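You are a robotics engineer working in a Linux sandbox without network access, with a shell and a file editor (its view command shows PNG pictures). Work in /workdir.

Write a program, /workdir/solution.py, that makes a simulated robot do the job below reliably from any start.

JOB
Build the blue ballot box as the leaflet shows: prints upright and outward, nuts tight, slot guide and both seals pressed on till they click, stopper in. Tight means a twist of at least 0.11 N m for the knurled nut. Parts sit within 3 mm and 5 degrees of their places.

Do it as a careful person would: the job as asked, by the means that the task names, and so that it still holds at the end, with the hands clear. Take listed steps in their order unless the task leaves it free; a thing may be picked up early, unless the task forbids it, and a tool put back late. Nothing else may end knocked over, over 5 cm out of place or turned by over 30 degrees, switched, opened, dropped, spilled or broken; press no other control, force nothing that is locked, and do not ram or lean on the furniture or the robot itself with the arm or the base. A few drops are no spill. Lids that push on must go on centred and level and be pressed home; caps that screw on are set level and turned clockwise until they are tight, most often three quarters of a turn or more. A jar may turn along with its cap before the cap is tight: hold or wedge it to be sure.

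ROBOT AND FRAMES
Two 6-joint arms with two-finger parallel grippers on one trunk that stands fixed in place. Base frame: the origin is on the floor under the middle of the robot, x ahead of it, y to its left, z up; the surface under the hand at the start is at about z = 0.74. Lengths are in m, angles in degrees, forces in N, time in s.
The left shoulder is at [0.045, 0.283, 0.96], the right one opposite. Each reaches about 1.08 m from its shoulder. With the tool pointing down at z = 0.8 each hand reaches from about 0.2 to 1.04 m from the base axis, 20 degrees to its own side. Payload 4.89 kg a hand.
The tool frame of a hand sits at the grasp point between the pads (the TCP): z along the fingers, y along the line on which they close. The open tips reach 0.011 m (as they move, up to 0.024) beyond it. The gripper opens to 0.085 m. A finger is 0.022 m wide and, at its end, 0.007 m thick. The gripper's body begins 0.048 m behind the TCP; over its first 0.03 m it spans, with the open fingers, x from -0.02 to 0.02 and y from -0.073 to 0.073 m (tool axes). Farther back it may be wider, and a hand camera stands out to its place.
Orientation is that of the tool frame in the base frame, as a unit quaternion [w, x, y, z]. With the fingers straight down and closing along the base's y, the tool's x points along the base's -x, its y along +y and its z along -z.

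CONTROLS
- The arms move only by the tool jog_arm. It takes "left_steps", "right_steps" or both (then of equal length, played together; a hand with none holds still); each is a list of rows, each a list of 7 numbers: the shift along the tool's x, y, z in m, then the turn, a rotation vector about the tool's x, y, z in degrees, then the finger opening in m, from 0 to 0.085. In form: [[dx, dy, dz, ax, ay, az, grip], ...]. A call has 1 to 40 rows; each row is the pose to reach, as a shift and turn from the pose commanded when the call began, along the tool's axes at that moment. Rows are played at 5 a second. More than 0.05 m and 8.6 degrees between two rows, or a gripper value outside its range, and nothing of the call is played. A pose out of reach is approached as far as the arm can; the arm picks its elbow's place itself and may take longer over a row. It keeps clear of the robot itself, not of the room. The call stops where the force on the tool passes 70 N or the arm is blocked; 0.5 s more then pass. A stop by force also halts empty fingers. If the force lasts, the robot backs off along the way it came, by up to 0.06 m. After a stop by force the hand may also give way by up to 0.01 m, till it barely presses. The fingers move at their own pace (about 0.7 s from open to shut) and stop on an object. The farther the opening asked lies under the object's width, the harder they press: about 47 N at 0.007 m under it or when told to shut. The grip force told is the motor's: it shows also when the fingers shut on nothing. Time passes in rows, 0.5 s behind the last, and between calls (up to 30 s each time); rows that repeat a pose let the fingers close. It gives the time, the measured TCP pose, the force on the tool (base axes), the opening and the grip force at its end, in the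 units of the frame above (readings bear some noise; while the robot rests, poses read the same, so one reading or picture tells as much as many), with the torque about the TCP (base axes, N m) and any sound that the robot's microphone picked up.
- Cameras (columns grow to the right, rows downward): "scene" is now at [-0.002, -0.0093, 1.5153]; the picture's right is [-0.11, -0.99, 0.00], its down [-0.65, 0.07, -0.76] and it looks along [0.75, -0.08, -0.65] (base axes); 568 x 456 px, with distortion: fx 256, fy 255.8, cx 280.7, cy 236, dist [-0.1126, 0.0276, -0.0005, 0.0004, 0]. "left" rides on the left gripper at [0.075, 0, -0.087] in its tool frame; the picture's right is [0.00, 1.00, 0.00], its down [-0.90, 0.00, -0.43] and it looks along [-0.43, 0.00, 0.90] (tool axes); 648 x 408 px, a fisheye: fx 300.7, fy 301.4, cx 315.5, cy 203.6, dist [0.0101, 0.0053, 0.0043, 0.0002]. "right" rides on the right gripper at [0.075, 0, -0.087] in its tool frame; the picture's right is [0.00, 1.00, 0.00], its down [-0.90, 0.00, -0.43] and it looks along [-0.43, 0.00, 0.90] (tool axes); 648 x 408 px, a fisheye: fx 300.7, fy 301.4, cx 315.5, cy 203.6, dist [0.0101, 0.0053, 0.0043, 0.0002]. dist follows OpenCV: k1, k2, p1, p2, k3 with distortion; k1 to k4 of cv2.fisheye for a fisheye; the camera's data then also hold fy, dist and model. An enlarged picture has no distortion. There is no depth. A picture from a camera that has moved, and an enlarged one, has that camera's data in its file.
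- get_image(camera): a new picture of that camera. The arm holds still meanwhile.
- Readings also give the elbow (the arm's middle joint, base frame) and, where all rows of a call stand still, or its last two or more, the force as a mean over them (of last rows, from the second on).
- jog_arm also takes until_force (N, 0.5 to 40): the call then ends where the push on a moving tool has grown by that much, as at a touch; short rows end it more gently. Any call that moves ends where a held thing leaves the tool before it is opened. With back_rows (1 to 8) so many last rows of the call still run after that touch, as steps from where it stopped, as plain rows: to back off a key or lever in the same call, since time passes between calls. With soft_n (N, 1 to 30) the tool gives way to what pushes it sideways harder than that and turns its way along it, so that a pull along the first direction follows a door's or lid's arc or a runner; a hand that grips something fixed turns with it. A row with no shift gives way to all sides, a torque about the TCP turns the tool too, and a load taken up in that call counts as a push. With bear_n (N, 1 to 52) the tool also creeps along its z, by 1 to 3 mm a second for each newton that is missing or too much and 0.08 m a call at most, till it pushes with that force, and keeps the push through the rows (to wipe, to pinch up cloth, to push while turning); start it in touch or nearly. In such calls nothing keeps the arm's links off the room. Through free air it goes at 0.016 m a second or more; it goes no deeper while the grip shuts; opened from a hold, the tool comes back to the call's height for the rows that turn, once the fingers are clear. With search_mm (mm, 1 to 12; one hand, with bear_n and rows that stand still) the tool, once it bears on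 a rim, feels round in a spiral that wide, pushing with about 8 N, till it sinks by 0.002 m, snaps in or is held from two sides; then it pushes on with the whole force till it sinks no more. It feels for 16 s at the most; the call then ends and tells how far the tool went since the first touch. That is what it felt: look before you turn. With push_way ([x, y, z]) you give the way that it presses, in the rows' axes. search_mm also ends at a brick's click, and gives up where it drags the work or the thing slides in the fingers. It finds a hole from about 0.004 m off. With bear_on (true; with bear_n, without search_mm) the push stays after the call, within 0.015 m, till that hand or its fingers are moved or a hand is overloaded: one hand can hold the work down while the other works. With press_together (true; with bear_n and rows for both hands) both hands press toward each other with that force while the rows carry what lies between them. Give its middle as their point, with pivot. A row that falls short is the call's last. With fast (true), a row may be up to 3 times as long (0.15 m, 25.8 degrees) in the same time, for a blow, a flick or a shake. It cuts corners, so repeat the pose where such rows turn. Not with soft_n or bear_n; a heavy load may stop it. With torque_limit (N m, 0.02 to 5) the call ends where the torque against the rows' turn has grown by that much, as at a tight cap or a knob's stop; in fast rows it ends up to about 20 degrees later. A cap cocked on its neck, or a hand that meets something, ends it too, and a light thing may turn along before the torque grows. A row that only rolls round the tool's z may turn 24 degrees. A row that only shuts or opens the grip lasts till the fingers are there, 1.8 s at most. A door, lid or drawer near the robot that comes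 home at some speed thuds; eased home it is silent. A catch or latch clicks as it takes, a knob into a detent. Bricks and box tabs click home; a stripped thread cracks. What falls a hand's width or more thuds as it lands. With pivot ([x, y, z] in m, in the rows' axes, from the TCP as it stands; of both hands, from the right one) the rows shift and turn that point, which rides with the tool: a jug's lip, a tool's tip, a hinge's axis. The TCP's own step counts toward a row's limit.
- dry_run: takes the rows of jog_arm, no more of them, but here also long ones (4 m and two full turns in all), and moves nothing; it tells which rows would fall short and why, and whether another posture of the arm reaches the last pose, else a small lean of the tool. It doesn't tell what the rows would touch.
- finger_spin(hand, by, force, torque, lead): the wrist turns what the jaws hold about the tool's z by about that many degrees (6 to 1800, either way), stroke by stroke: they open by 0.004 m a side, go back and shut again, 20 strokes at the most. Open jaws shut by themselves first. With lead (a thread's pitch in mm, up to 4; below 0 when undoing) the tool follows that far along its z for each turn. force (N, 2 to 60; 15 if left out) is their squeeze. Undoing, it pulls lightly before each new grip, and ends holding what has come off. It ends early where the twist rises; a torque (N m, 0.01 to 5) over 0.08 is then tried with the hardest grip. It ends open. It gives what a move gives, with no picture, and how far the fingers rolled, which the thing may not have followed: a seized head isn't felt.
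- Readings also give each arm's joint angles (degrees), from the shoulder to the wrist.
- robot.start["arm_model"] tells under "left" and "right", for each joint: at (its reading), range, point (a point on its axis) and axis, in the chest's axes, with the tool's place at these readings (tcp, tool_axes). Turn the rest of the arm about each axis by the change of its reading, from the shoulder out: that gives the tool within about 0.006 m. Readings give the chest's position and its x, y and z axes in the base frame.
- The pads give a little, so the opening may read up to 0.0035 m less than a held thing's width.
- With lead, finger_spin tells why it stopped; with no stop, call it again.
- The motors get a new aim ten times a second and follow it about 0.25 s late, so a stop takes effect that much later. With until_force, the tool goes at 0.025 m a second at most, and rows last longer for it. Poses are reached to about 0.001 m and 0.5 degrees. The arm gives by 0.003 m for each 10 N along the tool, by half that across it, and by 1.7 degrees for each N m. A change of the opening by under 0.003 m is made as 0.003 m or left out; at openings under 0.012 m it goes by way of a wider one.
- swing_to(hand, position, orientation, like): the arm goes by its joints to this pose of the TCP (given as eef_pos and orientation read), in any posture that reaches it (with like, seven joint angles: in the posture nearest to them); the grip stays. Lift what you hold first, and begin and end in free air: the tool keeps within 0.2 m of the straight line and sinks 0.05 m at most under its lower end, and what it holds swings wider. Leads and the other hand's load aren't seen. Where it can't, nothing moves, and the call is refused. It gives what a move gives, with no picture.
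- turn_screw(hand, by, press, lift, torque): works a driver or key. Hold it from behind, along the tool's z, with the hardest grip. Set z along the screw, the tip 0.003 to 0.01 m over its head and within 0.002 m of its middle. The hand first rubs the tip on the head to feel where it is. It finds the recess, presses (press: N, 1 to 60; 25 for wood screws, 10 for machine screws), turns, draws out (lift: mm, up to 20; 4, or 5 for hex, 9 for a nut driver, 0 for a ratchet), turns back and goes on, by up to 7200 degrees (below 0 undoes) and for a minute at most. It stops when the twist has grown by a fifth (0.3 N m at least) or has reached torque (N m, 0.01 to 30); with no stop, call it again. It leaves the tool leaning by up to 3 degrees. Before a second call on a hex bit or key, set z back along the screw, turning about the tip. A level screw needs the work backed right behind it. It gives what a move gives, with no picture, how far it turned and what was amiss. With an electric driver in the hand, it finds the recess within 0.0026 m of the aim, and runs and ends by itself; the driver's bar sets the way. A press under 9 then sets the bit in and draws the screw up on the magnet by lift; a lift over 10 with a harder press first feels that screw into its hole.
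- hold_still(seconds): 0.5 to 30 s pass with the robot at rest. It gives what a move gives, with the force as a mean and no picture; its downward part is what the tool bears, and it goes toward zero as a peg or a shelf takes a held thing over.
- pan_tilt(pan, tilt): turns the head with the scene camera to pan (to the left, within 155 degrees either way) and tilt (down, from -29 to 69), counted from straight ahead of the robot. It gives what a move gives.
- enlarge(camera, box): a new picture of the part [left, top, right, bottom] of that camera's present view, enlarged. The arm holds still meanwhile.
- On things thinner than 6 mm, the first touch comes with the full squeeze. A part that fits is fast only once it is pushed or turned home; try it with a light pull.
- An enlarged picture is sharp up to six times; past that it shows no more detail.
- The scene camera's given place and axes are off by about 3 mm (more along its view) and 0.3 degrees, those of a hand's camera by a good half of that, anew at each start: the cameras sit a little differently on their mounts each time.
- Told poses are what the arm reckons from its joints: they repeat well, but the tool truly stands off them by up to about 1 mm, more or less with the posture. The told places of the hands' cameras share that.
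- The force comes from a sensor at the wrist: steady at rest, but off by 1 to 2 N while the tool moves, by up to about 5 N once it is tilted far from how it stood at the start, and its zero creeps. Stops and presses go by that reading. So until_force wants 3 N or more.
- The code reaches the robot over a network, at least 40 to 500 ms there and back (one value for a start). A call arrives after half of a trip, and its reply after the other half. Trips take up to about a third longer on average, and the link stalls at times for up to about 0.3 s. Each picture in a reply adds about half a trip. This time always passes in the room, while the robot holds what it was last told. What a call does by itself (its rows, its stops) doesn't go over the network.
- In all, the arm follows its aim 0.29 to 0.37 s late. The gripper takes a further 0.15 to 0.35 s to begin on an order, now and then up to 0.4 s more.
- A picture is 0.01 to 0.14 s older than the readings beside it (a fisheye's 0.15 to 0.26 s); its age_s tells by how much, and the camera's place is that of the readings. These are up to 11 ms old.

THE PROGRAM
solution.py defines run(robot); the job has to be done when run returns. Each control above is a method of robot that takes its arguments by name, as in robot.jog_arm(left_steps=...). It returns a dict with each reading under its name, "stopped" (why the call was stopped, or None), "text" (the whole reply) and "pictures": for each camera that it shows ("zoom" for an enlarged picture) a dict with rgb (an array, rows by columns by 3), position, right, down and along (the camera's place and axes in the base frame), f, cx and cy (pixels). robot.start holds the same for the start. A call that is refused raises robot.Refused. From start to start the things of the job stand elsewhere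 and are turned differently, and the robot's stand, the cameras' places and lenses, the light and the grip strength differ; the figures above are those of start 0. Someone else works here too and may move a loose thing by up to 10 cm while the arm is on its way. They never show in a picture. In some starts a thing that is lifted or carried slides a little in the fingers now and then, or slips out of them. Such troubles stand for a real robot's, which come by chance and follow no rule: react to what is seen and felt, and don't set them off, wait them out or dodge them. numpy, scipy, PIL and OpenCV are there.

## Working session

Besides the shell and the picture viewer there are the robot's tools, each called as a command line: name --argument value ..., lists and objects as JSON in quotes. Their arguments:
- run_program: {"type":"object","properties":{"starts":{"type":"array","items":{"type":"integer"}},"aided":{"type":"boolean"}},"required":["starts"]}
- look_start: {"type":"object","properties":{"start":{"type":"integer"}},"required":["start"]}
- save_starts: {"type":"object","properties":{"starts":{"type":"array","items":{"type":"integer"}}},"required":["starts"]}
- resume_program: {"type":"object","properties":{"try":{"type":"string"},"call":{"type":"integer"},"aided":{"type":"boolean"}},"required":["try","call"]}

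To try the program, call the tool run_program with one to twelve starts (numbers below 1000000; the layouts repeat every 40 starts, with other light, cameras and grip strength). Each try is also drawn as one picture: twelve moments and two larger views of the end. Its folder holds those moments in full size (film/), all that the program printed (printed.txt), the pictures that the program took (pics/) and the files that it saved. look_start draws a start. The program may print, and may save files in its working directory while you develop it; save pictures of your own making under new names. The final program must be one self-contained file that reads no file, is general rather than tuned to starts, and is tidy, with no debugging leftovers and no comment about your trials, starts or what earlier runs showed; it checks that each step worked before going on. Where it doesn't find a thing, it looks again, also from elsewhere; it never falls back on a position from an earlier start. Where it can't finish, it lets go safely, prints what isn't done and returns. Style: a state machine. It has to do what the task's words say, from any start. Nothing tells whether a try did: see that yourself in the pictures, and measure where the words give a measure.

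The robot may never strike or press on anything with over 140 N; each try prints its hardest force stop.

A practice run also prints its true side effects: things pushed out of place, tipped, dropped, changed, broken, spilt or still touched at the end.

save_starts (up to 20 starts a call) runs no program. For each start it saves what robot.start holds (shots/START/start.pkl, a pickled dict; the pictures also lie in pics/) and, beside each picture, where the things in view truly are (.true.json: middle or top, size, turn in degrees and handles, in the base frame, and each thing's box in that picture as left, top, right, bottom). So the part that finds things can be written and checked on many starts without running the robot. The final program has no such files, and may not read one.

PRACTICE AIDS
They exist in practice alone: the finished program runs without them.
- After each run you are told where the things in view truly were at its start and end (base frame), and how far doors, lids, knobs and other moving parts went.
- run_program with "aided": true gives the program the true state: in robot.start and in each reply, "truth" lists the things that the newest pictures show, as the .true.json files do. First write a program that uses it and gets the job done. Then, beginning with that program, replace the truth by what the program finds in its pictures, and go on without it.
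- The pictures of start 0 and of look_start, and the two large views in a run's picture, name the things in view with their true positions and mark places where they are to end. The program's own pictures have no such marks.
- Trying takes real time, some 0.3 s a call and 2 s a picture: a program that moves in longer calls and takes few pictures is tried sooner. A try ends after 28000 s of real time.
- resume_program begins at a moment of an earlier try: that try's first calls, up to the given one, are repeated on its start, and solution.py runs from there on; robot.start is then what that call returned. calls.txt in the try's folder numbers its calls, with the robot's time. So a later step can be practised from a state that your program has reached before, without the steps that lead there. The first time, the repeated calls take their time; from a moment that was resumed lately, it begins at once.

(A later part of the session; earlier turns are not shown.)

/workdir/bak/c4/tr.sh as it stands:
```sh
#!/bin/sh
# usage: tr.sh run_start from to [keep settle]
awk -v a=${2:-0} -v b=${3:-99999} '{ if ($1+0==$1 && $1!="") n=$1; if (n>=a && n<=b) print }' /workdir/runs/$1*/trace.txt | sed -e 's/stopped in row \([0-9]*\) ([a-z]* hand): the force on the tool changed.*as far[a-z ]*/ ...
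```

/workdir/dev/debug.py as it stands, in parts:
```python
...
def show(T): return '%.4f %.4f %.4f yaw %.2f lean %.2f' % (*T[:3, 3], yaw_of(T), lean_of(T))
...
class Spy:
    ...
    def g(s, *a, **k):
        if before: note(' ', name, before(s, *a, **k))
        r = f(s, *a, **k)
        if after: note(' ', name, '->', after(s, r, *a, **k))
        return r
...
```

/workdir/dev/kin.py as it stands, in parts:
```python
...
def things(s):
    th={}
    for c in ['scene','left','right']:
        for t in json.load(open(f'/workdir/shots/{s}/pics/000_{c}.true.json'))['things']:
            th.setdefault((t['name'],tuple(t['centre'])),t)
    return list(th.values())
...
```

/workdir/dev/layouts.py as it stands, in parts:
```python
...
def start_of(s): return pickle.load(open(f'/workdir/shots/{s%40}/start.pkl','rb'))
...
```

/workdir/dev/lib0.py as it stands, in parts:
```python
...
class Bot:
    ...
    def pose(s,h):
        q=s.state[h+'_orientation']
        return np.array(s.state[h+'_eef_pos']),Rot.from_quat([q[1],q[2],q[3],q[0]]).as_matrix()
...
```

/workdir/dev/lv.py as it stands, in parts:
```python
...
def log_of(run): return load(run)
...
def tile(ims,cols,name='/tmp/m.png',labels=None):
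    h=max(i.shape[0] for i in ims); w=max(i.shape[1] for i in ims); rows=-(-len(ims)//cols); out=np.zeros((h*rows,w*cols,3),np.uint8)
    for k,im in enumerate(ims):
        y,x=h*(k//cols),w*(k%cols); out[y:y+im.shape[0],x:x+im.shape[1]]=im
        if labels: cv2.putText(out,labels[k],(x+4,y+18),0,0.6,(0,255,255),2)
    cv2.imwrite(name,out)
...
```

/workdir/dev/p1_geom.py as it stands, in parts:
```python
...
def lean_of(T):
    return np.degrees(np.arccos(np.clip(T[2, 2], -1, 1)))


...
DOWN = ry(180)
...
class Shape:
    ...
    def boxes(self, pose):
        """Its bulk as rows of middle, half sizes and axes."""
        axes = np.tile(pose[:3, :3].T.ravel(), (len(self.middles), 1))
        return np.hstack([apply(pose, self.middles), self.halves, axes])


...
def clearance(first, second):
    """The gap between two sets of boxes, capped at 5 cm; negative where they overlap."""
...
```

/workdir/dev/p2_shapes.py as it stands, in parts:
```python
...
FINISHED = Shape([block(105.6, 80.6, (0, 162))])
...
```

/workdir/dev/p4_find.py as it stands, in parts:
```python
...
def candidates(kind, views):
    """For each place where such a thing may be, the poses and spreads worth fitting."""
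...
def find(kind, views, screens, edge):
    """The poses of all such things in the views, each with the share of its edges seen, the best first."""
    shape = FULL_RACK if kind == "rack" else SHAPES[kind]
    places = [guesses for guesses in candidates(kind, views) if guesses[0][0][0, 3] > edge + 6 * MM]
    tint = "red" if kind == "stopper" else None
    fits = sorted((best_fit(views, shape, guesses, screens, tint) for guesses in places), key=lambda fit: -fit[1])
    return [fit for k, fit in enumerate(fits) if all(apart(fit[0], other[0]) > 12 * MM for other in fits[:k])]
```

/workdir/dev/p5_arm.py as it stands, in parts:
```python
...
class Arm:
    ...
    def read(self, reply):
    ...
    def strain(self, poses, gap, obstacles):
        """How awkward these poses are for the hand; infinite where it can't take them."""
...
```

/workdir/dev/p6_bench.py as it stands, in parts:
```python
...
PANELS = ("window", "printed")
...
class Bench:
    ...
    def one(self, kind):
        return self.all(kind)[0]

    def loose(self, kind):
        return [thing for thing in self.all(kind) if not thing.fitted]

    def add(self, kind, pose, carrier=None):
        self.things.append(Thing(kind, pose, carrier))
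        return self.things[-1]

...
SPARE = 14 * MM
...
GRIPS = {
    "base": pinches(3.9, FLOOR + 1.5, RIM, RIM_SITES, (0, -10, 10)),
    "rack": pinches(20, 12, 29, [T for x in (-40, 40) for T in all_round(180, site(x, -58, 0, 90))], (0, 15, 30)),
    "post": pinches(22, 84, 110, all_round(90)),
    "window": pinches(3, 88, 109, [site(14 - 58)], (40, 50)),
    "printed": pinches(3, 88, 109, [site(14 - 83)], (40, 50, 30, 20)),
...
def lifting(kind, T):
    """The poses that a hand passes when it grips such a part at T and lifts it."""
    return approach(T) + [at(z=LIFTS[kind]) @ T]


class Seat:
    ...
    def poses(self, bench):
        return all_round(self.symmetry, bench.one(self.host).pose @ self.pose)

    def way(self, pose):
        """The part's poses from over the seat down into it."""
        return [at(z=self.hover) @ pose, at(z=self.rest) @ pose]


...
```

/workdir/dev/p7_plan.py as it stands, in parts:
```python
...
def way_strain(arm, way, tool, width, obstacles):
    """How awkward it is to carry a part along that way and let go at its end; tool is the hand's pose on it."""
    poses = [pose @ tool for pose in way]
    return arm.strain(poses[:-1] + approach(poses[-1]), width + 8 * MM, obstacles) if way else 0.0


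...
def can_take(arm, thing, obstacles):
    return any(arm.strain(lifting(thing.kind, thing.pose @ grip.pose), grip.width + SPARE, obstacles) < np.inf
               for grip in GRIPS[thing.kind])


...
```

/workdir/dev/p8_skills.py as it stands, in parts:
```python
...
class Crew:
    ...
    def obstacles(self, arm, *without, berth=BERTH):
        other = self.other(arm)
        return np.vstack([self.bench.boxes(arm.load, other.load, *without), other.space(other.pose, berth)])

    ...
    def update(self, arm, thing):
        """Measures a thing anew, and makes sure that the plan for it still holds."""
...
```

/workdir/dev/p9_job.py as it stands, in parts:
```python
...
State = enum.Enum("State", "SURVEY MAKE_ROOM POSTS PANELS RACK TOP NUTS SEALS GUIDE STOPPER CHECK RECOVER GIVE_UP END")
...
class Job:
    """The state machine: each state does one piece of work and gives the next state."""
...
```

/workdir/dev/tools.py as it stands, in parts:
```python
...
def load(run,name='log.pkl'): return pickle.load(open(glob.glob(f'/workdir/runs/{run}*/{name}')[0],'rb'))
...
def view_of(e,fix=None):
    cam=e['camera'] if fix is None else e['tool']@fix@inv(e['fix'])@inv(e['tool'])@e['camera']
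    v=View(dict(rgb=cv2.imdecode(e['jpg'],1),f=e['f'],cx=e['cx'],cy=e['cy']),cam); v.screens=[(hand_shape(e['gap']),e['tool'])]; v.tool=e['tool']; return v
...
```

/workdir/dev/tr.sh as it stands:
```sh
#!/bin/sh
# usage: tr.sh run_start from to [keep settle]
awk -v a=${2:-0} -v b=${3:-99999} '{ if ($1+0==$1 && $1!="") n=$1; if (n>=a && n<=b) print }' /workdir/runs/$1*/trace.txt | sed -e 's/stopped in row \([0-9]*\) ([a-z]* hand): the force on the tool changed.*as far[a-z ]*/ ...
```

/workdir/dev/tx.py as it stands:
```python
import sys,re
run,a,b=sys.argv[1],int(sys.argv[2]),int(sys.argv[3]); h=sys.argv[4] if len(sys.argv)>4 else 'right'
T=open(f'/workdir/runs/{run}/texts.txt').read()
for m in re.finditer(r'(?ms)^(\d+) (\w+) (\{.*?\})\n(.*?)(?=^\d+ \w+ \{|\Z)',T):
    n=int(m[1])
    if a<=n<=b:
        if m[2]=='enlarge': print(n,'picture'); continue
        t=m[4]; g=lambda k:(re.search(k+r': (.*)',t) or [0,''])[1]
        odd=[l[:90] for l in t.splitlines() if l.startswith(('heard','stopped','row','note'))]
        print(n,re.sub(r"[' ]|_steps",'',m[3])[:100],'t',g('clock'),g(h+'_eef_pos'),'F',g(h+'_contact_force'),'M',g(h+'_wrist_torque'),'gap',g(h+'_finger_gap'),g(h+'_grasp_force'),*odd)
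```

```bash
cd /workdir; export OMP_NUM_THREADS=1; cat >> dev/lv.py <<'E'
import zlib
def job_at(run,call=None,robot=None):
    C=load(run,'cp.pkl'); n=max(k for k in C if call is None or k<=call); S=pickle.loads(zlib.decompress(C[n]))
    class R:
        start=start_of(int(run.split('start')[1])); Refused=ValueError
    job=Job(robot or R); b=job.bench; b.__dict__.update(S['bench'],things=[]); th=lambda i: None if i is None else b.things[i]
    for d in S['things']: t=b.add(d['kind'],d['pose']); t.__dict__.update(d,shape=t.shape)
    for t in b.things: t.carrier=th(t.carrier)
    for a,d in zip((job.builder.right,job.builder.left),S['arms']): a.__dict__.update(d,robot=robot,load=th(d['load']))
    for s,d in zip(job.seats,S['seats']): s.__dict__.update(done=d['done'],part=th(d['part']))
    job.state=State[S['state']]; return job
E
cat > /tmp/a.py <<'E'
exec(open('/workdir/dev/lv.py').read())
for s,c in ((47,380),(69,465),(57,400)):
    job=job_at(f'023_start{s}',c); B=job.builder; b=job.bench; arm=B.right
    seat=next(x for x in job.seats if not x.done); print(s,job.state,seat.kind,seat.corner,show(seat.poses(b)[0]),'base',show(b.one('base').pose))
    for t in b.loose('nut'):
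        ob=B.obstacles(arm,t); print('  nut',show(t.pose),'can_take',can_take(arm,t,ob), 'gap to box %.3f'%clearance(t.boxes(),FINISHED.boxes(b.one('base').pose)))
        tk=[g for g in GRIPS['nut'] if arm.strain(lifting('nut',t.pose@g.pose),g.width+SPARE,ob)<np.inf]
        pl=[g for g in GRIPS['nut'] if any(way_strain(arm,seat.way(T),g.pose,g.width,ob)<np.inf for T in seat.poses(b))]
        tl=lambda G: collections.Counter(round(lean_of(g.pose@DOWN)) for g in G)
        print('   take',tl(tk),'place',tl(pl))
E
python3 /tmp/a.py; python3 dev/tx.py 023_start51 285 290; dev/tr.sh 023_start57 195 232 | cut -c1-120;  python3 dev/lv.py 023_start57:56:1 023_start57:58:1 023_start51:75
```

```text
47 State.NUTS nut 1 0.7408 -0.2338 0.8648 yaw 95.97 lean 0.00 base 0.7961 -0.1375 0.7408 yaw 95.97 lean 0.00
  nut 0.6912 -0.0750 0.7399 yaw 0.00 lean 0.00 can_take False gap to box 0.007
   take Counter() place Counter({0: 24, 10: 24, 20: 24, 30: 24, 40: 24})
  nut 0.8413 -0.2883 0.7400 yaw -0.00 lean 0.00 can_take True gap to box 0.038
   take Counter({30: 7, 20: 6, 40: 6, 10: 4}) place Counter({0: 24, 10: 24, 20: 24, 30: 24, 40: 24})
69 State.NUTS nut 1 0.6825 -0.0108 0.8638 yaw -8.79 lean 0.00 base 0.7615 -0.0888 0.7398 yaw -8.79 lean 0.00
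  nut 0.8116 -0.2931 0.7400 yaw 0.00 lean 0.00 can_take True gap to box 0.050
   take Counter({0: 23, 10: 19, 20: 18, 30: 14, 40: 11}) place Counter({0: 24, 10: 24, 20: 24, 30: 24, 40: 24})
  nut 0.6974 0.1403 0.7400 yaw 0.00 lean 0.00 can_take False gap to box 0.050
   take Counter() place Counter({0: 24, 10: 24, 20: 24, 30: 24, 40: 24})
57 State.NUTS nut 1 0.7172 -0.2570 0.8640 yaw 88.11 lean 0.00 base 0.7851 -0.1692 0.7400 yaw 88.11 lean 0.00
  nut 0.9297 -0.1944 0.7399 yaw 0.00 lean 0.00 can_take True gap to box 0.050
   take Counter({0: 4, 30: 1}) place Counter({0: 24, 10: 24, 20: 24, 30: 24, 40: 24})
  nut 0.7253 0.0287 0.7399 yaw 0.00 lean 0.00 can_take False gap to box 0.050
   take Counter() place Counter({0: 24, 10: 24, 20: 24, 30: 24, 40: 24})
285 {right:(16,[0.1428,0.074,0.1253,14.3239,-16.3104,81.2322,0.0335])} t 792.5 [0.6798, -0.2938, 0.8361] F [1.3, 2.3, 0.1] M [-0.31, 0.17, -0.08] gap 0.0333 0.1
286 picture
287 {right:(9,[-0.0001,0.0004,0.0698,0.0131,-0.0254,-0.0048,0.0335]),until_force:6} t 798.1 [0.7034, -0.2932, 0.7702] F [1.7, 2.1, 0.1] M [-0.29, 0.22, -0.09] gap 0.0333 0.0
288 {right:(2,[0.0,0.0,0.0,0.0,0.0,0.0,0.0])} t 800.2 [0.7033, -0.2932, 0.7703] F [1.6, 2.0, 0.2] M [-0.28, 0.22, -0.08] gap 0.0 29.8
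289 {right:(2,[0.0,0.0,0.0,0.0,0.0,0.0,0.013])} t 802.0 [0.7033, -0.2932, 0.7703] F [1.5, 2.0, 0.3] M [-0.27, 0.2, -0.07] gap 0.0128 0.0
290 {right:(6,[0.0,0.0,-0.07,0.0,0.0,0.0,0.013])} t 804.4 [0.6801, -0.2932, 0.8358] F [1.3, 2.2, -0.8] M [-0.3, 0.12, -0.1] gap 0.0128 0.1
 198 432.4 see v52 other [0.97] [-0. -2.9 -0. ] [1.8 0.1 -0.4]
 201 438.3 see v53 other [0.84, 0.84] [0.8 0. 0. ] [0. -0.2 0. ]
 208 452.5 see v54 base [0.92] [-1.2 -1.5 0. ] [-0.2 0. 0.1]
 209 452.5 see v55 other [0.95] [-0.6 0. -0. ] [-0. -0.1 -0.1]
 211 457.7 see v56 base [0.73] [0.8 -2. 0.3] [-0.1 0. 0.2]
 211 457.7 see v56 other [0.74, 0.75] [0.2 3.8 0. ] [-0.1 0. 0. ]
 213 461.5 see v57 other [0.79, 0.79] [-0.1 0. 0. ] [-0. -0.1 -0. ]
 215 463.4 see v58 base [0.8] [1. 2.9 0.1] [-0.1 -0. 0.3]
 215 463.4 see v58 other [0.67, 0.8] [-0.2 -4.8 0.3] [0.2 -0. -0. ]
 217 467.1 see v59 other [0.9] [0.2 -0. -0. ] [0. 0.1 0. ]
 219 468.5 see v60 base [0.73] [0.4 -1.8 0.2] [-0.1 0. 0.1]
 219 468.5 see v60 other [0.57, 0.83] [0.2 5.2 -0. ] [-0. 0. 0.]
 222 475.8 ! right row 7 (right hand): touch [0. 2.5 0.8] z 0.9731 gap 0.0029
 227 482.6 ! right row 8 (right hand): touch [0.5 3.2 0.5] z 0.9729 gap 0.0029
 231 488.5 ! right row 9 (right hand): touch [-0.1 0. 0. ] z 0.9714 gap 0.0029
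```

View /tmp/m.png

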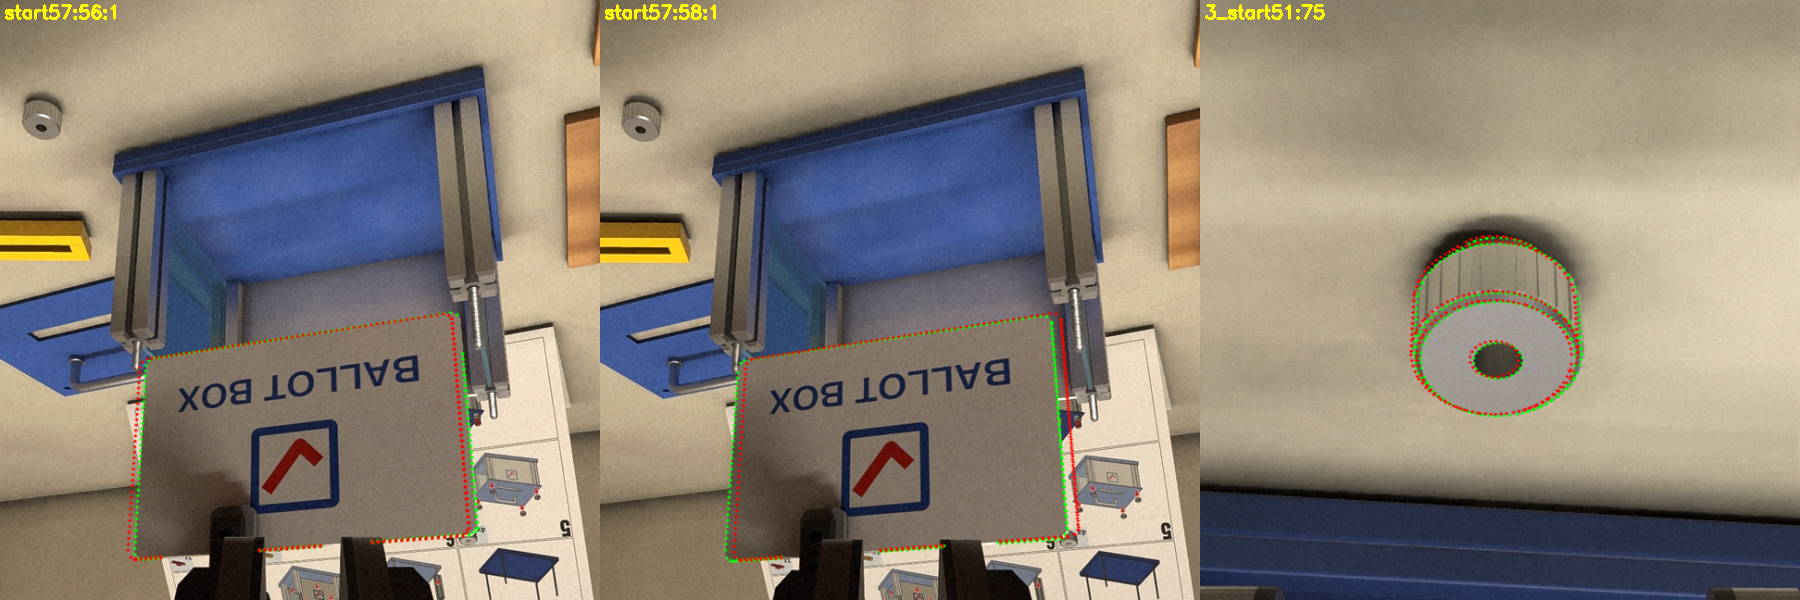

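```bash
cd /workdir; export OMP_NUM_THREADS=1; cat >> dev/lv.py <<'E'
def survey_views(run): return [view_of(e) for i,e in enumerate(log_of(run)[:12]) if i not in (0,5)]
E
cat > /tmp/a.py <<'E'
exec(open('/workdir/dev/lv.py').read())
for s in map(int,sys.argv[1:]):
    run=f'023_start{s}'; V=survey_views(run); job=job_at(run,24); b=job.bench
    scr=[(t.shape,t.pose) for t in b.things if t.kind not in ('nut','holder') and t.kind not in PANELS]
    F=find('nut',V,scr,b.edge); print(s,len(candidates('nut',V)),[(np.round(T[:2,3],3).tolist(),round(sh,2)) for T,sh in F[:7]],flush=True)
    if s==69: tile([np.clip(v.rgb[...,::-1]*1.3,0,255).astype(np.uint8)[::1,::1] for v in (V[0],V[7])],2)
E
python3 /tmp/a.py 69 57 47 48 55 78 > /tmp/o1.txt & python3 /tmp/a.py 79 40 64 51 44 66 > /tmp/o2.txt; wait; cat /tmp/o1.txt /tmp/o2.txt
```

```text
69 14 [([0.812, -0.293], 0.71), ([0.71, -0.591], 0.64), ([0.697, 0.14], 0.59), ([0.68, -0.536], 0.59), ([0.635, -0.366], 0.56), ([0.673, 0.147], 0.51), ([0.823, -0.355], 0.4)]
57 16 [([0.93, -0.194], 0.74), ([0.822, -0.632], 0.68), ([0.659, -0.287], 0.55), ([0.725, 0.029], 0.55), ([0.631, -0.366], 0.5), ([0.956, -0.307], 0.47), ([0.835, -0.494], 0.37)]
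47 17 [([0.746, -0.333], 0.69), ([0.691, -0.075], 0.61), ([0.841, -0.288], 0.61), ([0.733, -0.274], 0.56), ([0.711, -0.008], 0.48), ([0.718, 0.221], 0.36), ([0.712, 0.004], 0.36)]
48 14 [([0.619, -0.245], 0.64), ([0.645, -0.52], 0.61), ([0.667, -0.284], 0.57), ([0.648, -0.03], 0.56), ([0.982, -0.527], 0.37), ([1.0, -0.341], 0.37), ([0.854, -0.51], 0.36)]
55 15 [([0.666, -0.168], 0.65), ([0.653, -0.436], 0.62), ([0.667, -0.223], 0.56), ([0.652, -0.108], 0.55), ([1.117, -0.202], 0.45), ([0.665, 0.127], 0.2), ([0.94, -0.294], 0.19)]
78 15 [([0.662, -0.179], 0.69), ([0.672, -0.503], 0.69), ([0.692, -0.332], 0.6), ([0.764, -0.291], 0.58), ([0.652, 0.151], 0.43), ([0.645, 0.236], 0.37), ([0.651, 0.086], 0.33)]
79 13 [([0.652, -0.407], 0.58), ([0.82, -0.197], 0.58), ([0.722, -0.368], 0.57), ([0.696, -0.104], 0.54), ([0.688, 0.059], 0.42), ([0.691, 0.2], 0.33), ([0.92, -0.336], 0.29)]
40 17 [([0.837, -0.273], 0.65), ([0.767, -0.022], 0.63), ([0.775, -0.303], 0.62), ([0.659, -0.529], 0.58), ([0.735, 0.253], 0.44), ([0.765, 0.04], 0.4), ([0.72, 0.264], 0.39)]
64 15 [([0.656, -0.197], 0.65), ([0.791, -0.314], 0.62), ([0.702, -0.236], 0.58), ([0.679, -0.304], 0.58), ([0.711, 0.065], 0.48), ([0.747, -0.086], 0.4), ([0.729, -0.01], 0.4)]
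51 14 [([0.857, -0.416], 0.68), ([0.708, -0.294], 0.64), ([0.698, -0.205], 0.63), ([0.704, -0.397], 0.62), ([1.004, -0.724], 0.48), ([0.694, -0.08], 0.45), ([0.853, -0.565], 0.41)]
44 16 [([0.682, -0.492], 0.62), ([0.599, -0.097], 0.59), ([0.7, -0.184], 0.57), ([0.627, -0.35], 0.47), ([1.011, -0.383], 0.36), ([0.711, 0.197], 0.33), ([0.959, -0.6], 0.29)]
66 20 [([0.686, -0.384], 0.76), ([0.691, -0.317], 0.64), ([0.735, -0.136], 0.6), ([0.659, -0.134], 0.57), ([0.729, 0.157], 0.51), ([0.772, 0.086], 0.47), ([0.745, 0.239], 0.33)]
```

View /tmp/m.png

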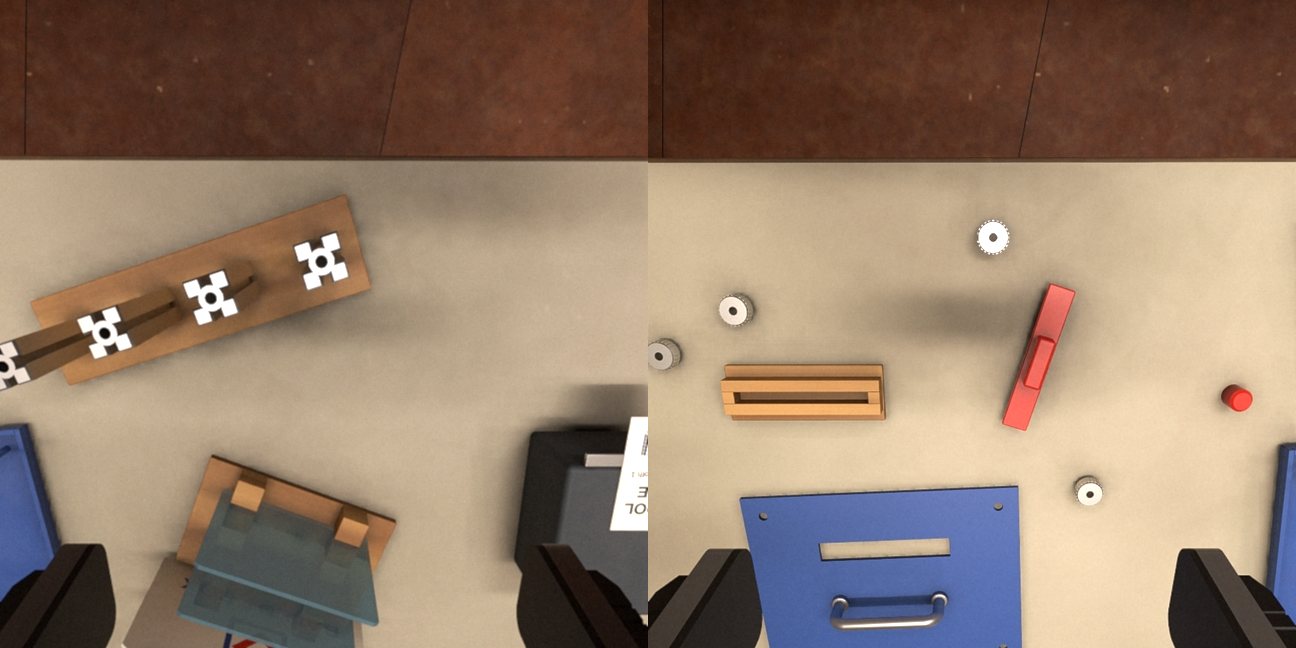

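```bash
cd /workdir; ls; ls dev; wc -l dev/p*.py; cat dev/build.sh
```

```text
bak
dev
pics
runs
shots
solution.py
start0
tmp
build.sh
debug.py
debug_old.py
e1.py
e10.py
e11.py
e12.py
e2.py
e3.py
e4.py
e5.py
e6.py
e7.py
e8.py
e9.py
fake.py
fakeall.sh
kin.py
layouts.py
lib0.py
lv.py
meas.py
mont.py
p1_geom.py
p2_shapes.py
p3_vision.py
p4_find.py
p5_arm.py
p6_bench.py
p7_plan.py
p8_skills.py
p9_job.py
refit.py
resume.sh
shifts.py
sub.py
tools.py
tr.sh
tx.py
why.py
  212 dev/p1_geom.py
   79 dev/p2_shapes.py
  208 dev/p3_vision.py
  136 dev/p4_find.py
  245 dev/p5_arm.py
  219 dev/p6_bench.py
  145 dev/p7_plan.py
  404 dev/p8_skills.py
  130 dev/p9_job.py
 1778 total
#!/bin/sh
# usage: build.sh [extra files]
cd /workdir && cat dev/p[0-9]_*.py "$@" > solution.py && python3 -c "import ast;ast.parse(open('solution.py').read())"
```

```bash
cd /workdir/dev; cat p1_geom.py p2_shapes.py
```

```text
"""Builds the blue ballot box with two arms and their hand cameras.

The right hand fits every part. The left hand fetches the panels and passes them over.
Parts are found by colour or shape, then measured by fitting their edges in enlarged pictures.
Poses are 4 x 4 matrices in the base frame; lengths are in m, angles in degrees.
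"""
import collections
import enum
import functools
import itertools

import cv2
import numpy as np
from scipy.spatial import ConvexHull
from scipy.spatial.transform import Rotation

# ---------------------------------------------------------------- poses

MM = 0.001
TABLE = 0.74
UP = np.array([0.0, 0.0, 1.0])


def at(x=0.0, y=0.0, z=0.0):
    T = np.eye(4)
    T[:3, 3] = x, y, z
    return T


def turned(rotvec):
    T = np.eye(4)
    T[:3, :3] = cv2.Rodrigues(np.radians(np.asarray(rotvec, float)))[0]
    return T


def rx(angle):
    return turned([angle, 0, 0])


def ry(angle):
    return turned([0, angle, 0])


def rz(angle):
    return turned([0, 0, angle])


def inv(T):
    out = np.eye(4)
    out[:3, :3] = T[:3, :3].T
    out[:3, 3] = -T[:3, :3].T @ T[:3, 3]
    return out


def apply(T, points):
    return np.asarray(points, float) @ T[:3, :3].T + T[:3, 3]


def norm(v):
    return np.linalg.norm(v, axis=-1)


def unit(v):
    return v / np.maximum(norm(v), 1e-12)[..., None]


def rotvec_of(T):
    return Rotation.from_matrix(T[:3, :3]).as_rotvec(degrees=True)


def nudge(step):
    """The pose made of a shift (first three numbers) and a rotation vector (last three)."""
    return at(*step[:3]) @ turned(step[3:])


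def site(x=0.0, y=0.0, z=0.0, turn=0.0):
    """A pose from a place in mm and a turn about z."""
    return at(x * MM, y * MM, z * MM) @ rz(turn)


def yaw_of(T):
    return np.degrees(np.arctan2(T[1, 0], T[0, 0]))


def lean_of(T):
    return np.degrees(np.arccos(np.clip(T[2, 2], -1, 1)))


def levelled(T, z):
    """The pose set upright at that height."""
    return at(*T[:2, 3], z) @ rz(yaw_of(T))


def angle_between(A, B):
    return norm(rotvec_of(inv(A) @ B))


def apart(A, B):
    return norm(A[:3, 3] - B[:3, 3])


def wrap(angle, period=360.0):
    return (angle + period / 2) % period - period / 2


DOWN = ry(180)


def pointing(yaw, tilt=0.0):
    """A tool that points down, then swung by tilt away from its camera's side."""
    return rz(yaw) @ ry(-tilt) @ DOWN


# ---------------------------------------------------------------- solids

class Solid:
    """A convex body: its faces hide things, and its edges show in pictures."""

    def __init__(self, points):
        self.points = np.asarray(points, float)
        hull = ConvexHull(self.points)
        normals = hull.equations[:, :3]
        edges = [(*np.delete(hull.simplices[i], k), i, j)
                 for i, near in enumerate(hull.neighbors) for k, j in enumerate(near)
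                 if j > i and normals[i] @ normals[j] < 1 - 1e-7]
        a, b, i, j = np.array(edges).T
        self.a, self.b, self.n1, self.n2 = self.points[a], self.points[b], normals[i], normals[j]
        self.planes = np.unique(np.round(hull.equations, 7), axis=0)
        self.low, self.high = self.points.min(0), self.points.max(0)

    def edges(self, eye):
        """The ends of the outline's edges and the sharp creases seen from eye."""
        f1 = ((eye - self.a) * self.n1).sum(1) > 0
        f2 = ((eye - self.a) * self.n2).sum(1) > 0
        seen = (f1 != f2) | (f1 & f2 & ((self.n1 * self.n2).sum(1) < 0.8))
        return self.a[seen], self.b[seen]

    def hides(self, points, eye, grow):
        """Which sight lines from points to eye pass through the body grown by that much."""
        start = points @ self.planes[:, :3].T + self.planes[:, 3] - grow
        end = self.planes[:, :3] @ eye + self.planes[:, 3] - grow
        rise = end - start
        cross = -start / np.where(np.abs(rise) < 1e-12, 1e-12, rise)
        enter = np.where(rise < 0, cross, 0).max(1).clip(0)
        leave = np.where(rise >= 0, cross, 1).min(1).clip(None, 1)
        return enter < leave


def block(x, y, z):
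    """A box from ranges in mm; a single number means plus and minus that."""
    spans = [s if isinstance(s, tuple) else (-s, s) for s in (x, y, z)]
    return Solid(np.array(list(itertools.product(*spans))) * MM)


def circle(radius, z, x=0.0, y=0.0, sides=32):
    a = np.linspace(0, 2 * np.pi, sides + 1)
    return np.stack([x + radius * np.cos(a), y + radius * np.sin(a), np.full_like(a, z)], 1) * MM


def lathe(profile, x=0.0, y=0.0, sides=32):
    """A round body from (radius, height) pairs in mm."""
    return Solid(np.vstack([circle(r, z, x, y, sides)[1:] for r, z in profile]))


def rectangle(x, y, z):
    (x0, x1), (y0, y1) = [s if isinstance(s, tuple) else (-s, s) for s in (x, y)]
    return np.array([[x0, y0, z], [x1, y0, z], [x1, y1, z], [x0, y1, z], [x0, y0, z]]) * MM


class Shape:
    """A part's model: solids, and further lines that show on it, such as the rims of holes."""

    def __init__(self, solids, lines=(), bulk=None):
        self.solids, self.lines = list(solids), list(lines)
        self.points = np.vstack([s.points for s in self.solids] + self.lines)
        self.low, self.high = self.points.min(0), self.points.max(0)
        self.corners = np.array(list(itertools.product(*zip(self.low, self.high))))
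        bulk = bulk or self.solids
        self.middles = np.array([(s.low + s.high) / 2 for s in bulk])
        self.halves = np.array([(s.high - s.low) / 2 for s in bulk])

    def moved(self, T):
        return Shape([Solid(apply(T, s.points)) for s in self.solids], [apply(T, line) for line in self.lines])

    def boxes(self, pose):
        """Its bulk as rows of middle, half sizes and axes."""
        axes = np.tile(pose[:3, :3].T.ravel(), (len(self.middles), 1))
        return np.hstack([apply(pose, self.middles), self.halves, axes])


def extents(boxes):
    """How far boxes reach from their middles along the base frame's axes."""
    return np.abs(boxes[:, 6:].reshape(-1, 3, 3) * boxes[:, 3:6, None]).sum(1)


def clearance(first, second):
    """The gap between two sets of boxes, capped at 5 cm; negative where they overlap."""
    if not len(first) or not len(second):
        return 0.05
    spread = np.abs(first[:, None, :3] - second[None, :, :3]) - extents(first)[:, None] - extents(second)[None]
    i, j = np.nonzero(spread.max(2) < 0.05)
    if not len(i):
        return 0.05
    a, b = first[i], second[j]
    A, B = a[:, 6:].reshape(-1, 3, 3), b[:, 6:].reshape(-1, 3, 3)
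    crosses = np.cross(A[:, :, None], B[:, None]).reshape(-1, 9, 3)
    crosses = np.where(norm(crosses)[..., None] > 1e-3, unit(crosses), A[:, :1])
    axes = np.concatenate([A, B, crosses], 1)
    gaps = (np.abs(axes @ (b[:, :3] - a[:, :3])[..., None])
            - np.abs(axes @ A.transpose(0, 2, 1)) @ a[:, 3:6, None]
            - np.abs(axes @ B.transpose(0, 2, 1)) @ b[:, 3:6, None])
    return float(min(0.05, gaps.max(1).min()))


# ---------------------------------------------------------------- the parts, in mm from their feet

FLOOR, RIM, POST_HIGH, PANEL_HIGH, PLATE, SLOT_Y = 10.0, 16.0, 110.0, 109.0, 4.0, -32.0
SIGNS = [(1, 1), (-1, 1), (-1, -1), (1, -1)]
CORNERS = [(90 * i, 65 * j) for i, j in SIGNS]
ROD_TIPS = [152.4, 137.5, 152.4, 137.5]


def rod(corner, foot):
    tip = ROD_TIPS[corner]
    return lathe([(2.5, foot), (2.5, tip - 1.4), (1.5, tip)], *CORNERS[corner], sides=16)


def post_block(i, j):
    rings = [(2.15, 11, 0), (2.15, 11, POST_HIGH - 2), (3.35, 10, POST_HIGH)]
    return Solid(np.vstack([rectangle((a * i, b * i), (a * j, b * j), z) for a, b, z in rings]))


def panel(half):
    rim = [(half - 2.6, 0), (half, 2.6), (half, PANEL_HIGH - 2.6), (half - 2.6, PANEL_HIGH)]
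    return Shape([Solid(np.array([(i * x, y, z) for x, z in rim for i in (-1, 1) for y in (-1.5, 1.5)]) * MM)])


def handle():
    bar = apply(at(0, 14 * MM, 34.8 * MM) @ ry(90), lathe([(4.5, -32), (4.5, 32)], sides=16).points)
    return [Solid(bar)] + [lathe([(4.5, PLATE), (4.5, 30)], x, 14, sides=16) for x in (-40, 40)]


RODS = [rod(k, RIM) for k in range(4)]
WALLS = [wall for s in (-1, 1) for wall in (block((101.7 * s, 105.6 * s), 80.6, (0, RIM)),
                                            block(105.6, (76.7 * s, 80.6 * s), (0, RIM)))]
BASE = Shape([block(105.6, 80.6, (0, RIM))] + RODS, [rectangle(101.7, 76.7, RIM)],
             [block(105.6, 80.6, (0, FLOOR))] + WALLS + RODS)
FINISHED = Shape([block(105.6, 80.6, (0, 162))])
POST = Shape([post_block(i, j) for i, j in SIGNS] + [lathe([(6, 0), (6, POST_HIGH)])],
             [circle(3, POST_HIGH)], [block(11, 11, (0, POST_HIGH))])
WINDOW, PRINTED = panel(58), panel(83)
TOP = Shape([block(105.5, 80.5, (0, PLATE))] + handle(),
            [circle(3.15, PLATE, x, y) for x, y in CORNERS] + [rectangle(51.2, (SLOT_Y - 8, SLOT_Y + 8), PLATE)],
            [block(105.5, 80.5, (0, PLATE)), block(45, (9, 19), (PLATE, 39.5))])
NUT = Shape([lathe([(9.75, 4.45), (9.75, 13.3), (9.05, 14.05)]), lathe([(7.05, 0), (7.05, 4.45)])],
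            [circle(2.85, 14.05)])
SEAL = Shape([lathe([(8, 0), (8, 15.05), (6, 17.1)])])
GUIDE = Shape([block(55, 14, (7, 19)), block(50.3, 7.4, (0, 7))], [rectangle(45, 4, 19)])
STOPPER = Shape([block(50, 9, (10, 13.2)), block(16.8, 5.8, (13.2, 28)), block(44.2, 3.5, (0, 10))])
HOLDER = Shape([block(110, 25, (0, 10))], bulk=[block(110, 25, (0, 10)), block(87, 3, (10, 42))])
RACK = Shape([block(75, 75, (0, 8)), block((30, 50), 75, (8, 29)), block((-50, -30), 75, (8, 29))])
STAND = Shape([block(55, 20, (0, 5)), block(54, 12, (5, 17))], [rectangle(46, 4.3, 17)])


def finger_tip(gap):
    """How far the tips reach beyond the grasp point at that opening."""
    return -0.0323 + np.sqrt(0.05715 ** 2 - (gap / 2 - 0.005) ** 2)


def pad_outlines(gap):
    """The edges of both pads that stand out against the table in the hand's own picture."""
    y, z = gap / 2 / MM, finger_tip(gap) / MM
    ends = [[(-10.7, y, z - 34), (-10.7, y, z - 4)], [(-7, y, z), (7, y, z)],
            [(11.3, y + 1, z - 1.15), (11.3, y + 5.5, z - 1.15)], [(11.3, y + 6.4, z - 4), (11.3, y + 6.4, z - 11)]]
    return [np.array(line) * [MM, s * MM, MM] for line in ends for s in (-1, 1)]


@functools.lru_cache(None)
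def hand_at(opening):
    """The hand at that opening in mm; its first four boxes are the fingers."""
    y, z = opening / 2, finger_tip(opening * MM) / MM
    pairs = [(11, y, y + 6.5, z - 38, z), (8, y + 6, y + 14, z - 43, z - 4.5),
             (16, y + 1, y + 33, z - 58, z - 41), (20, 4 + y / 2, max(67, y + 33), -95, z - 56)]
    seen = [block(x, (s * inner, s * outer), (back, front)) for x, inner, outer, back, front in pairs for s in (-1, 1)]
    seen += [block(20, 42, (-100, -47))]
    behind = [block(38, 38, (-290, -100)), block((30, 98), 17, (-118, -80)), block((-56, -30), 17, (-120, -82))]
    return Shape(seen, bulk=seen + behind)


def hand_shape(gap):
    return hand_at(round(gap / MM))
```

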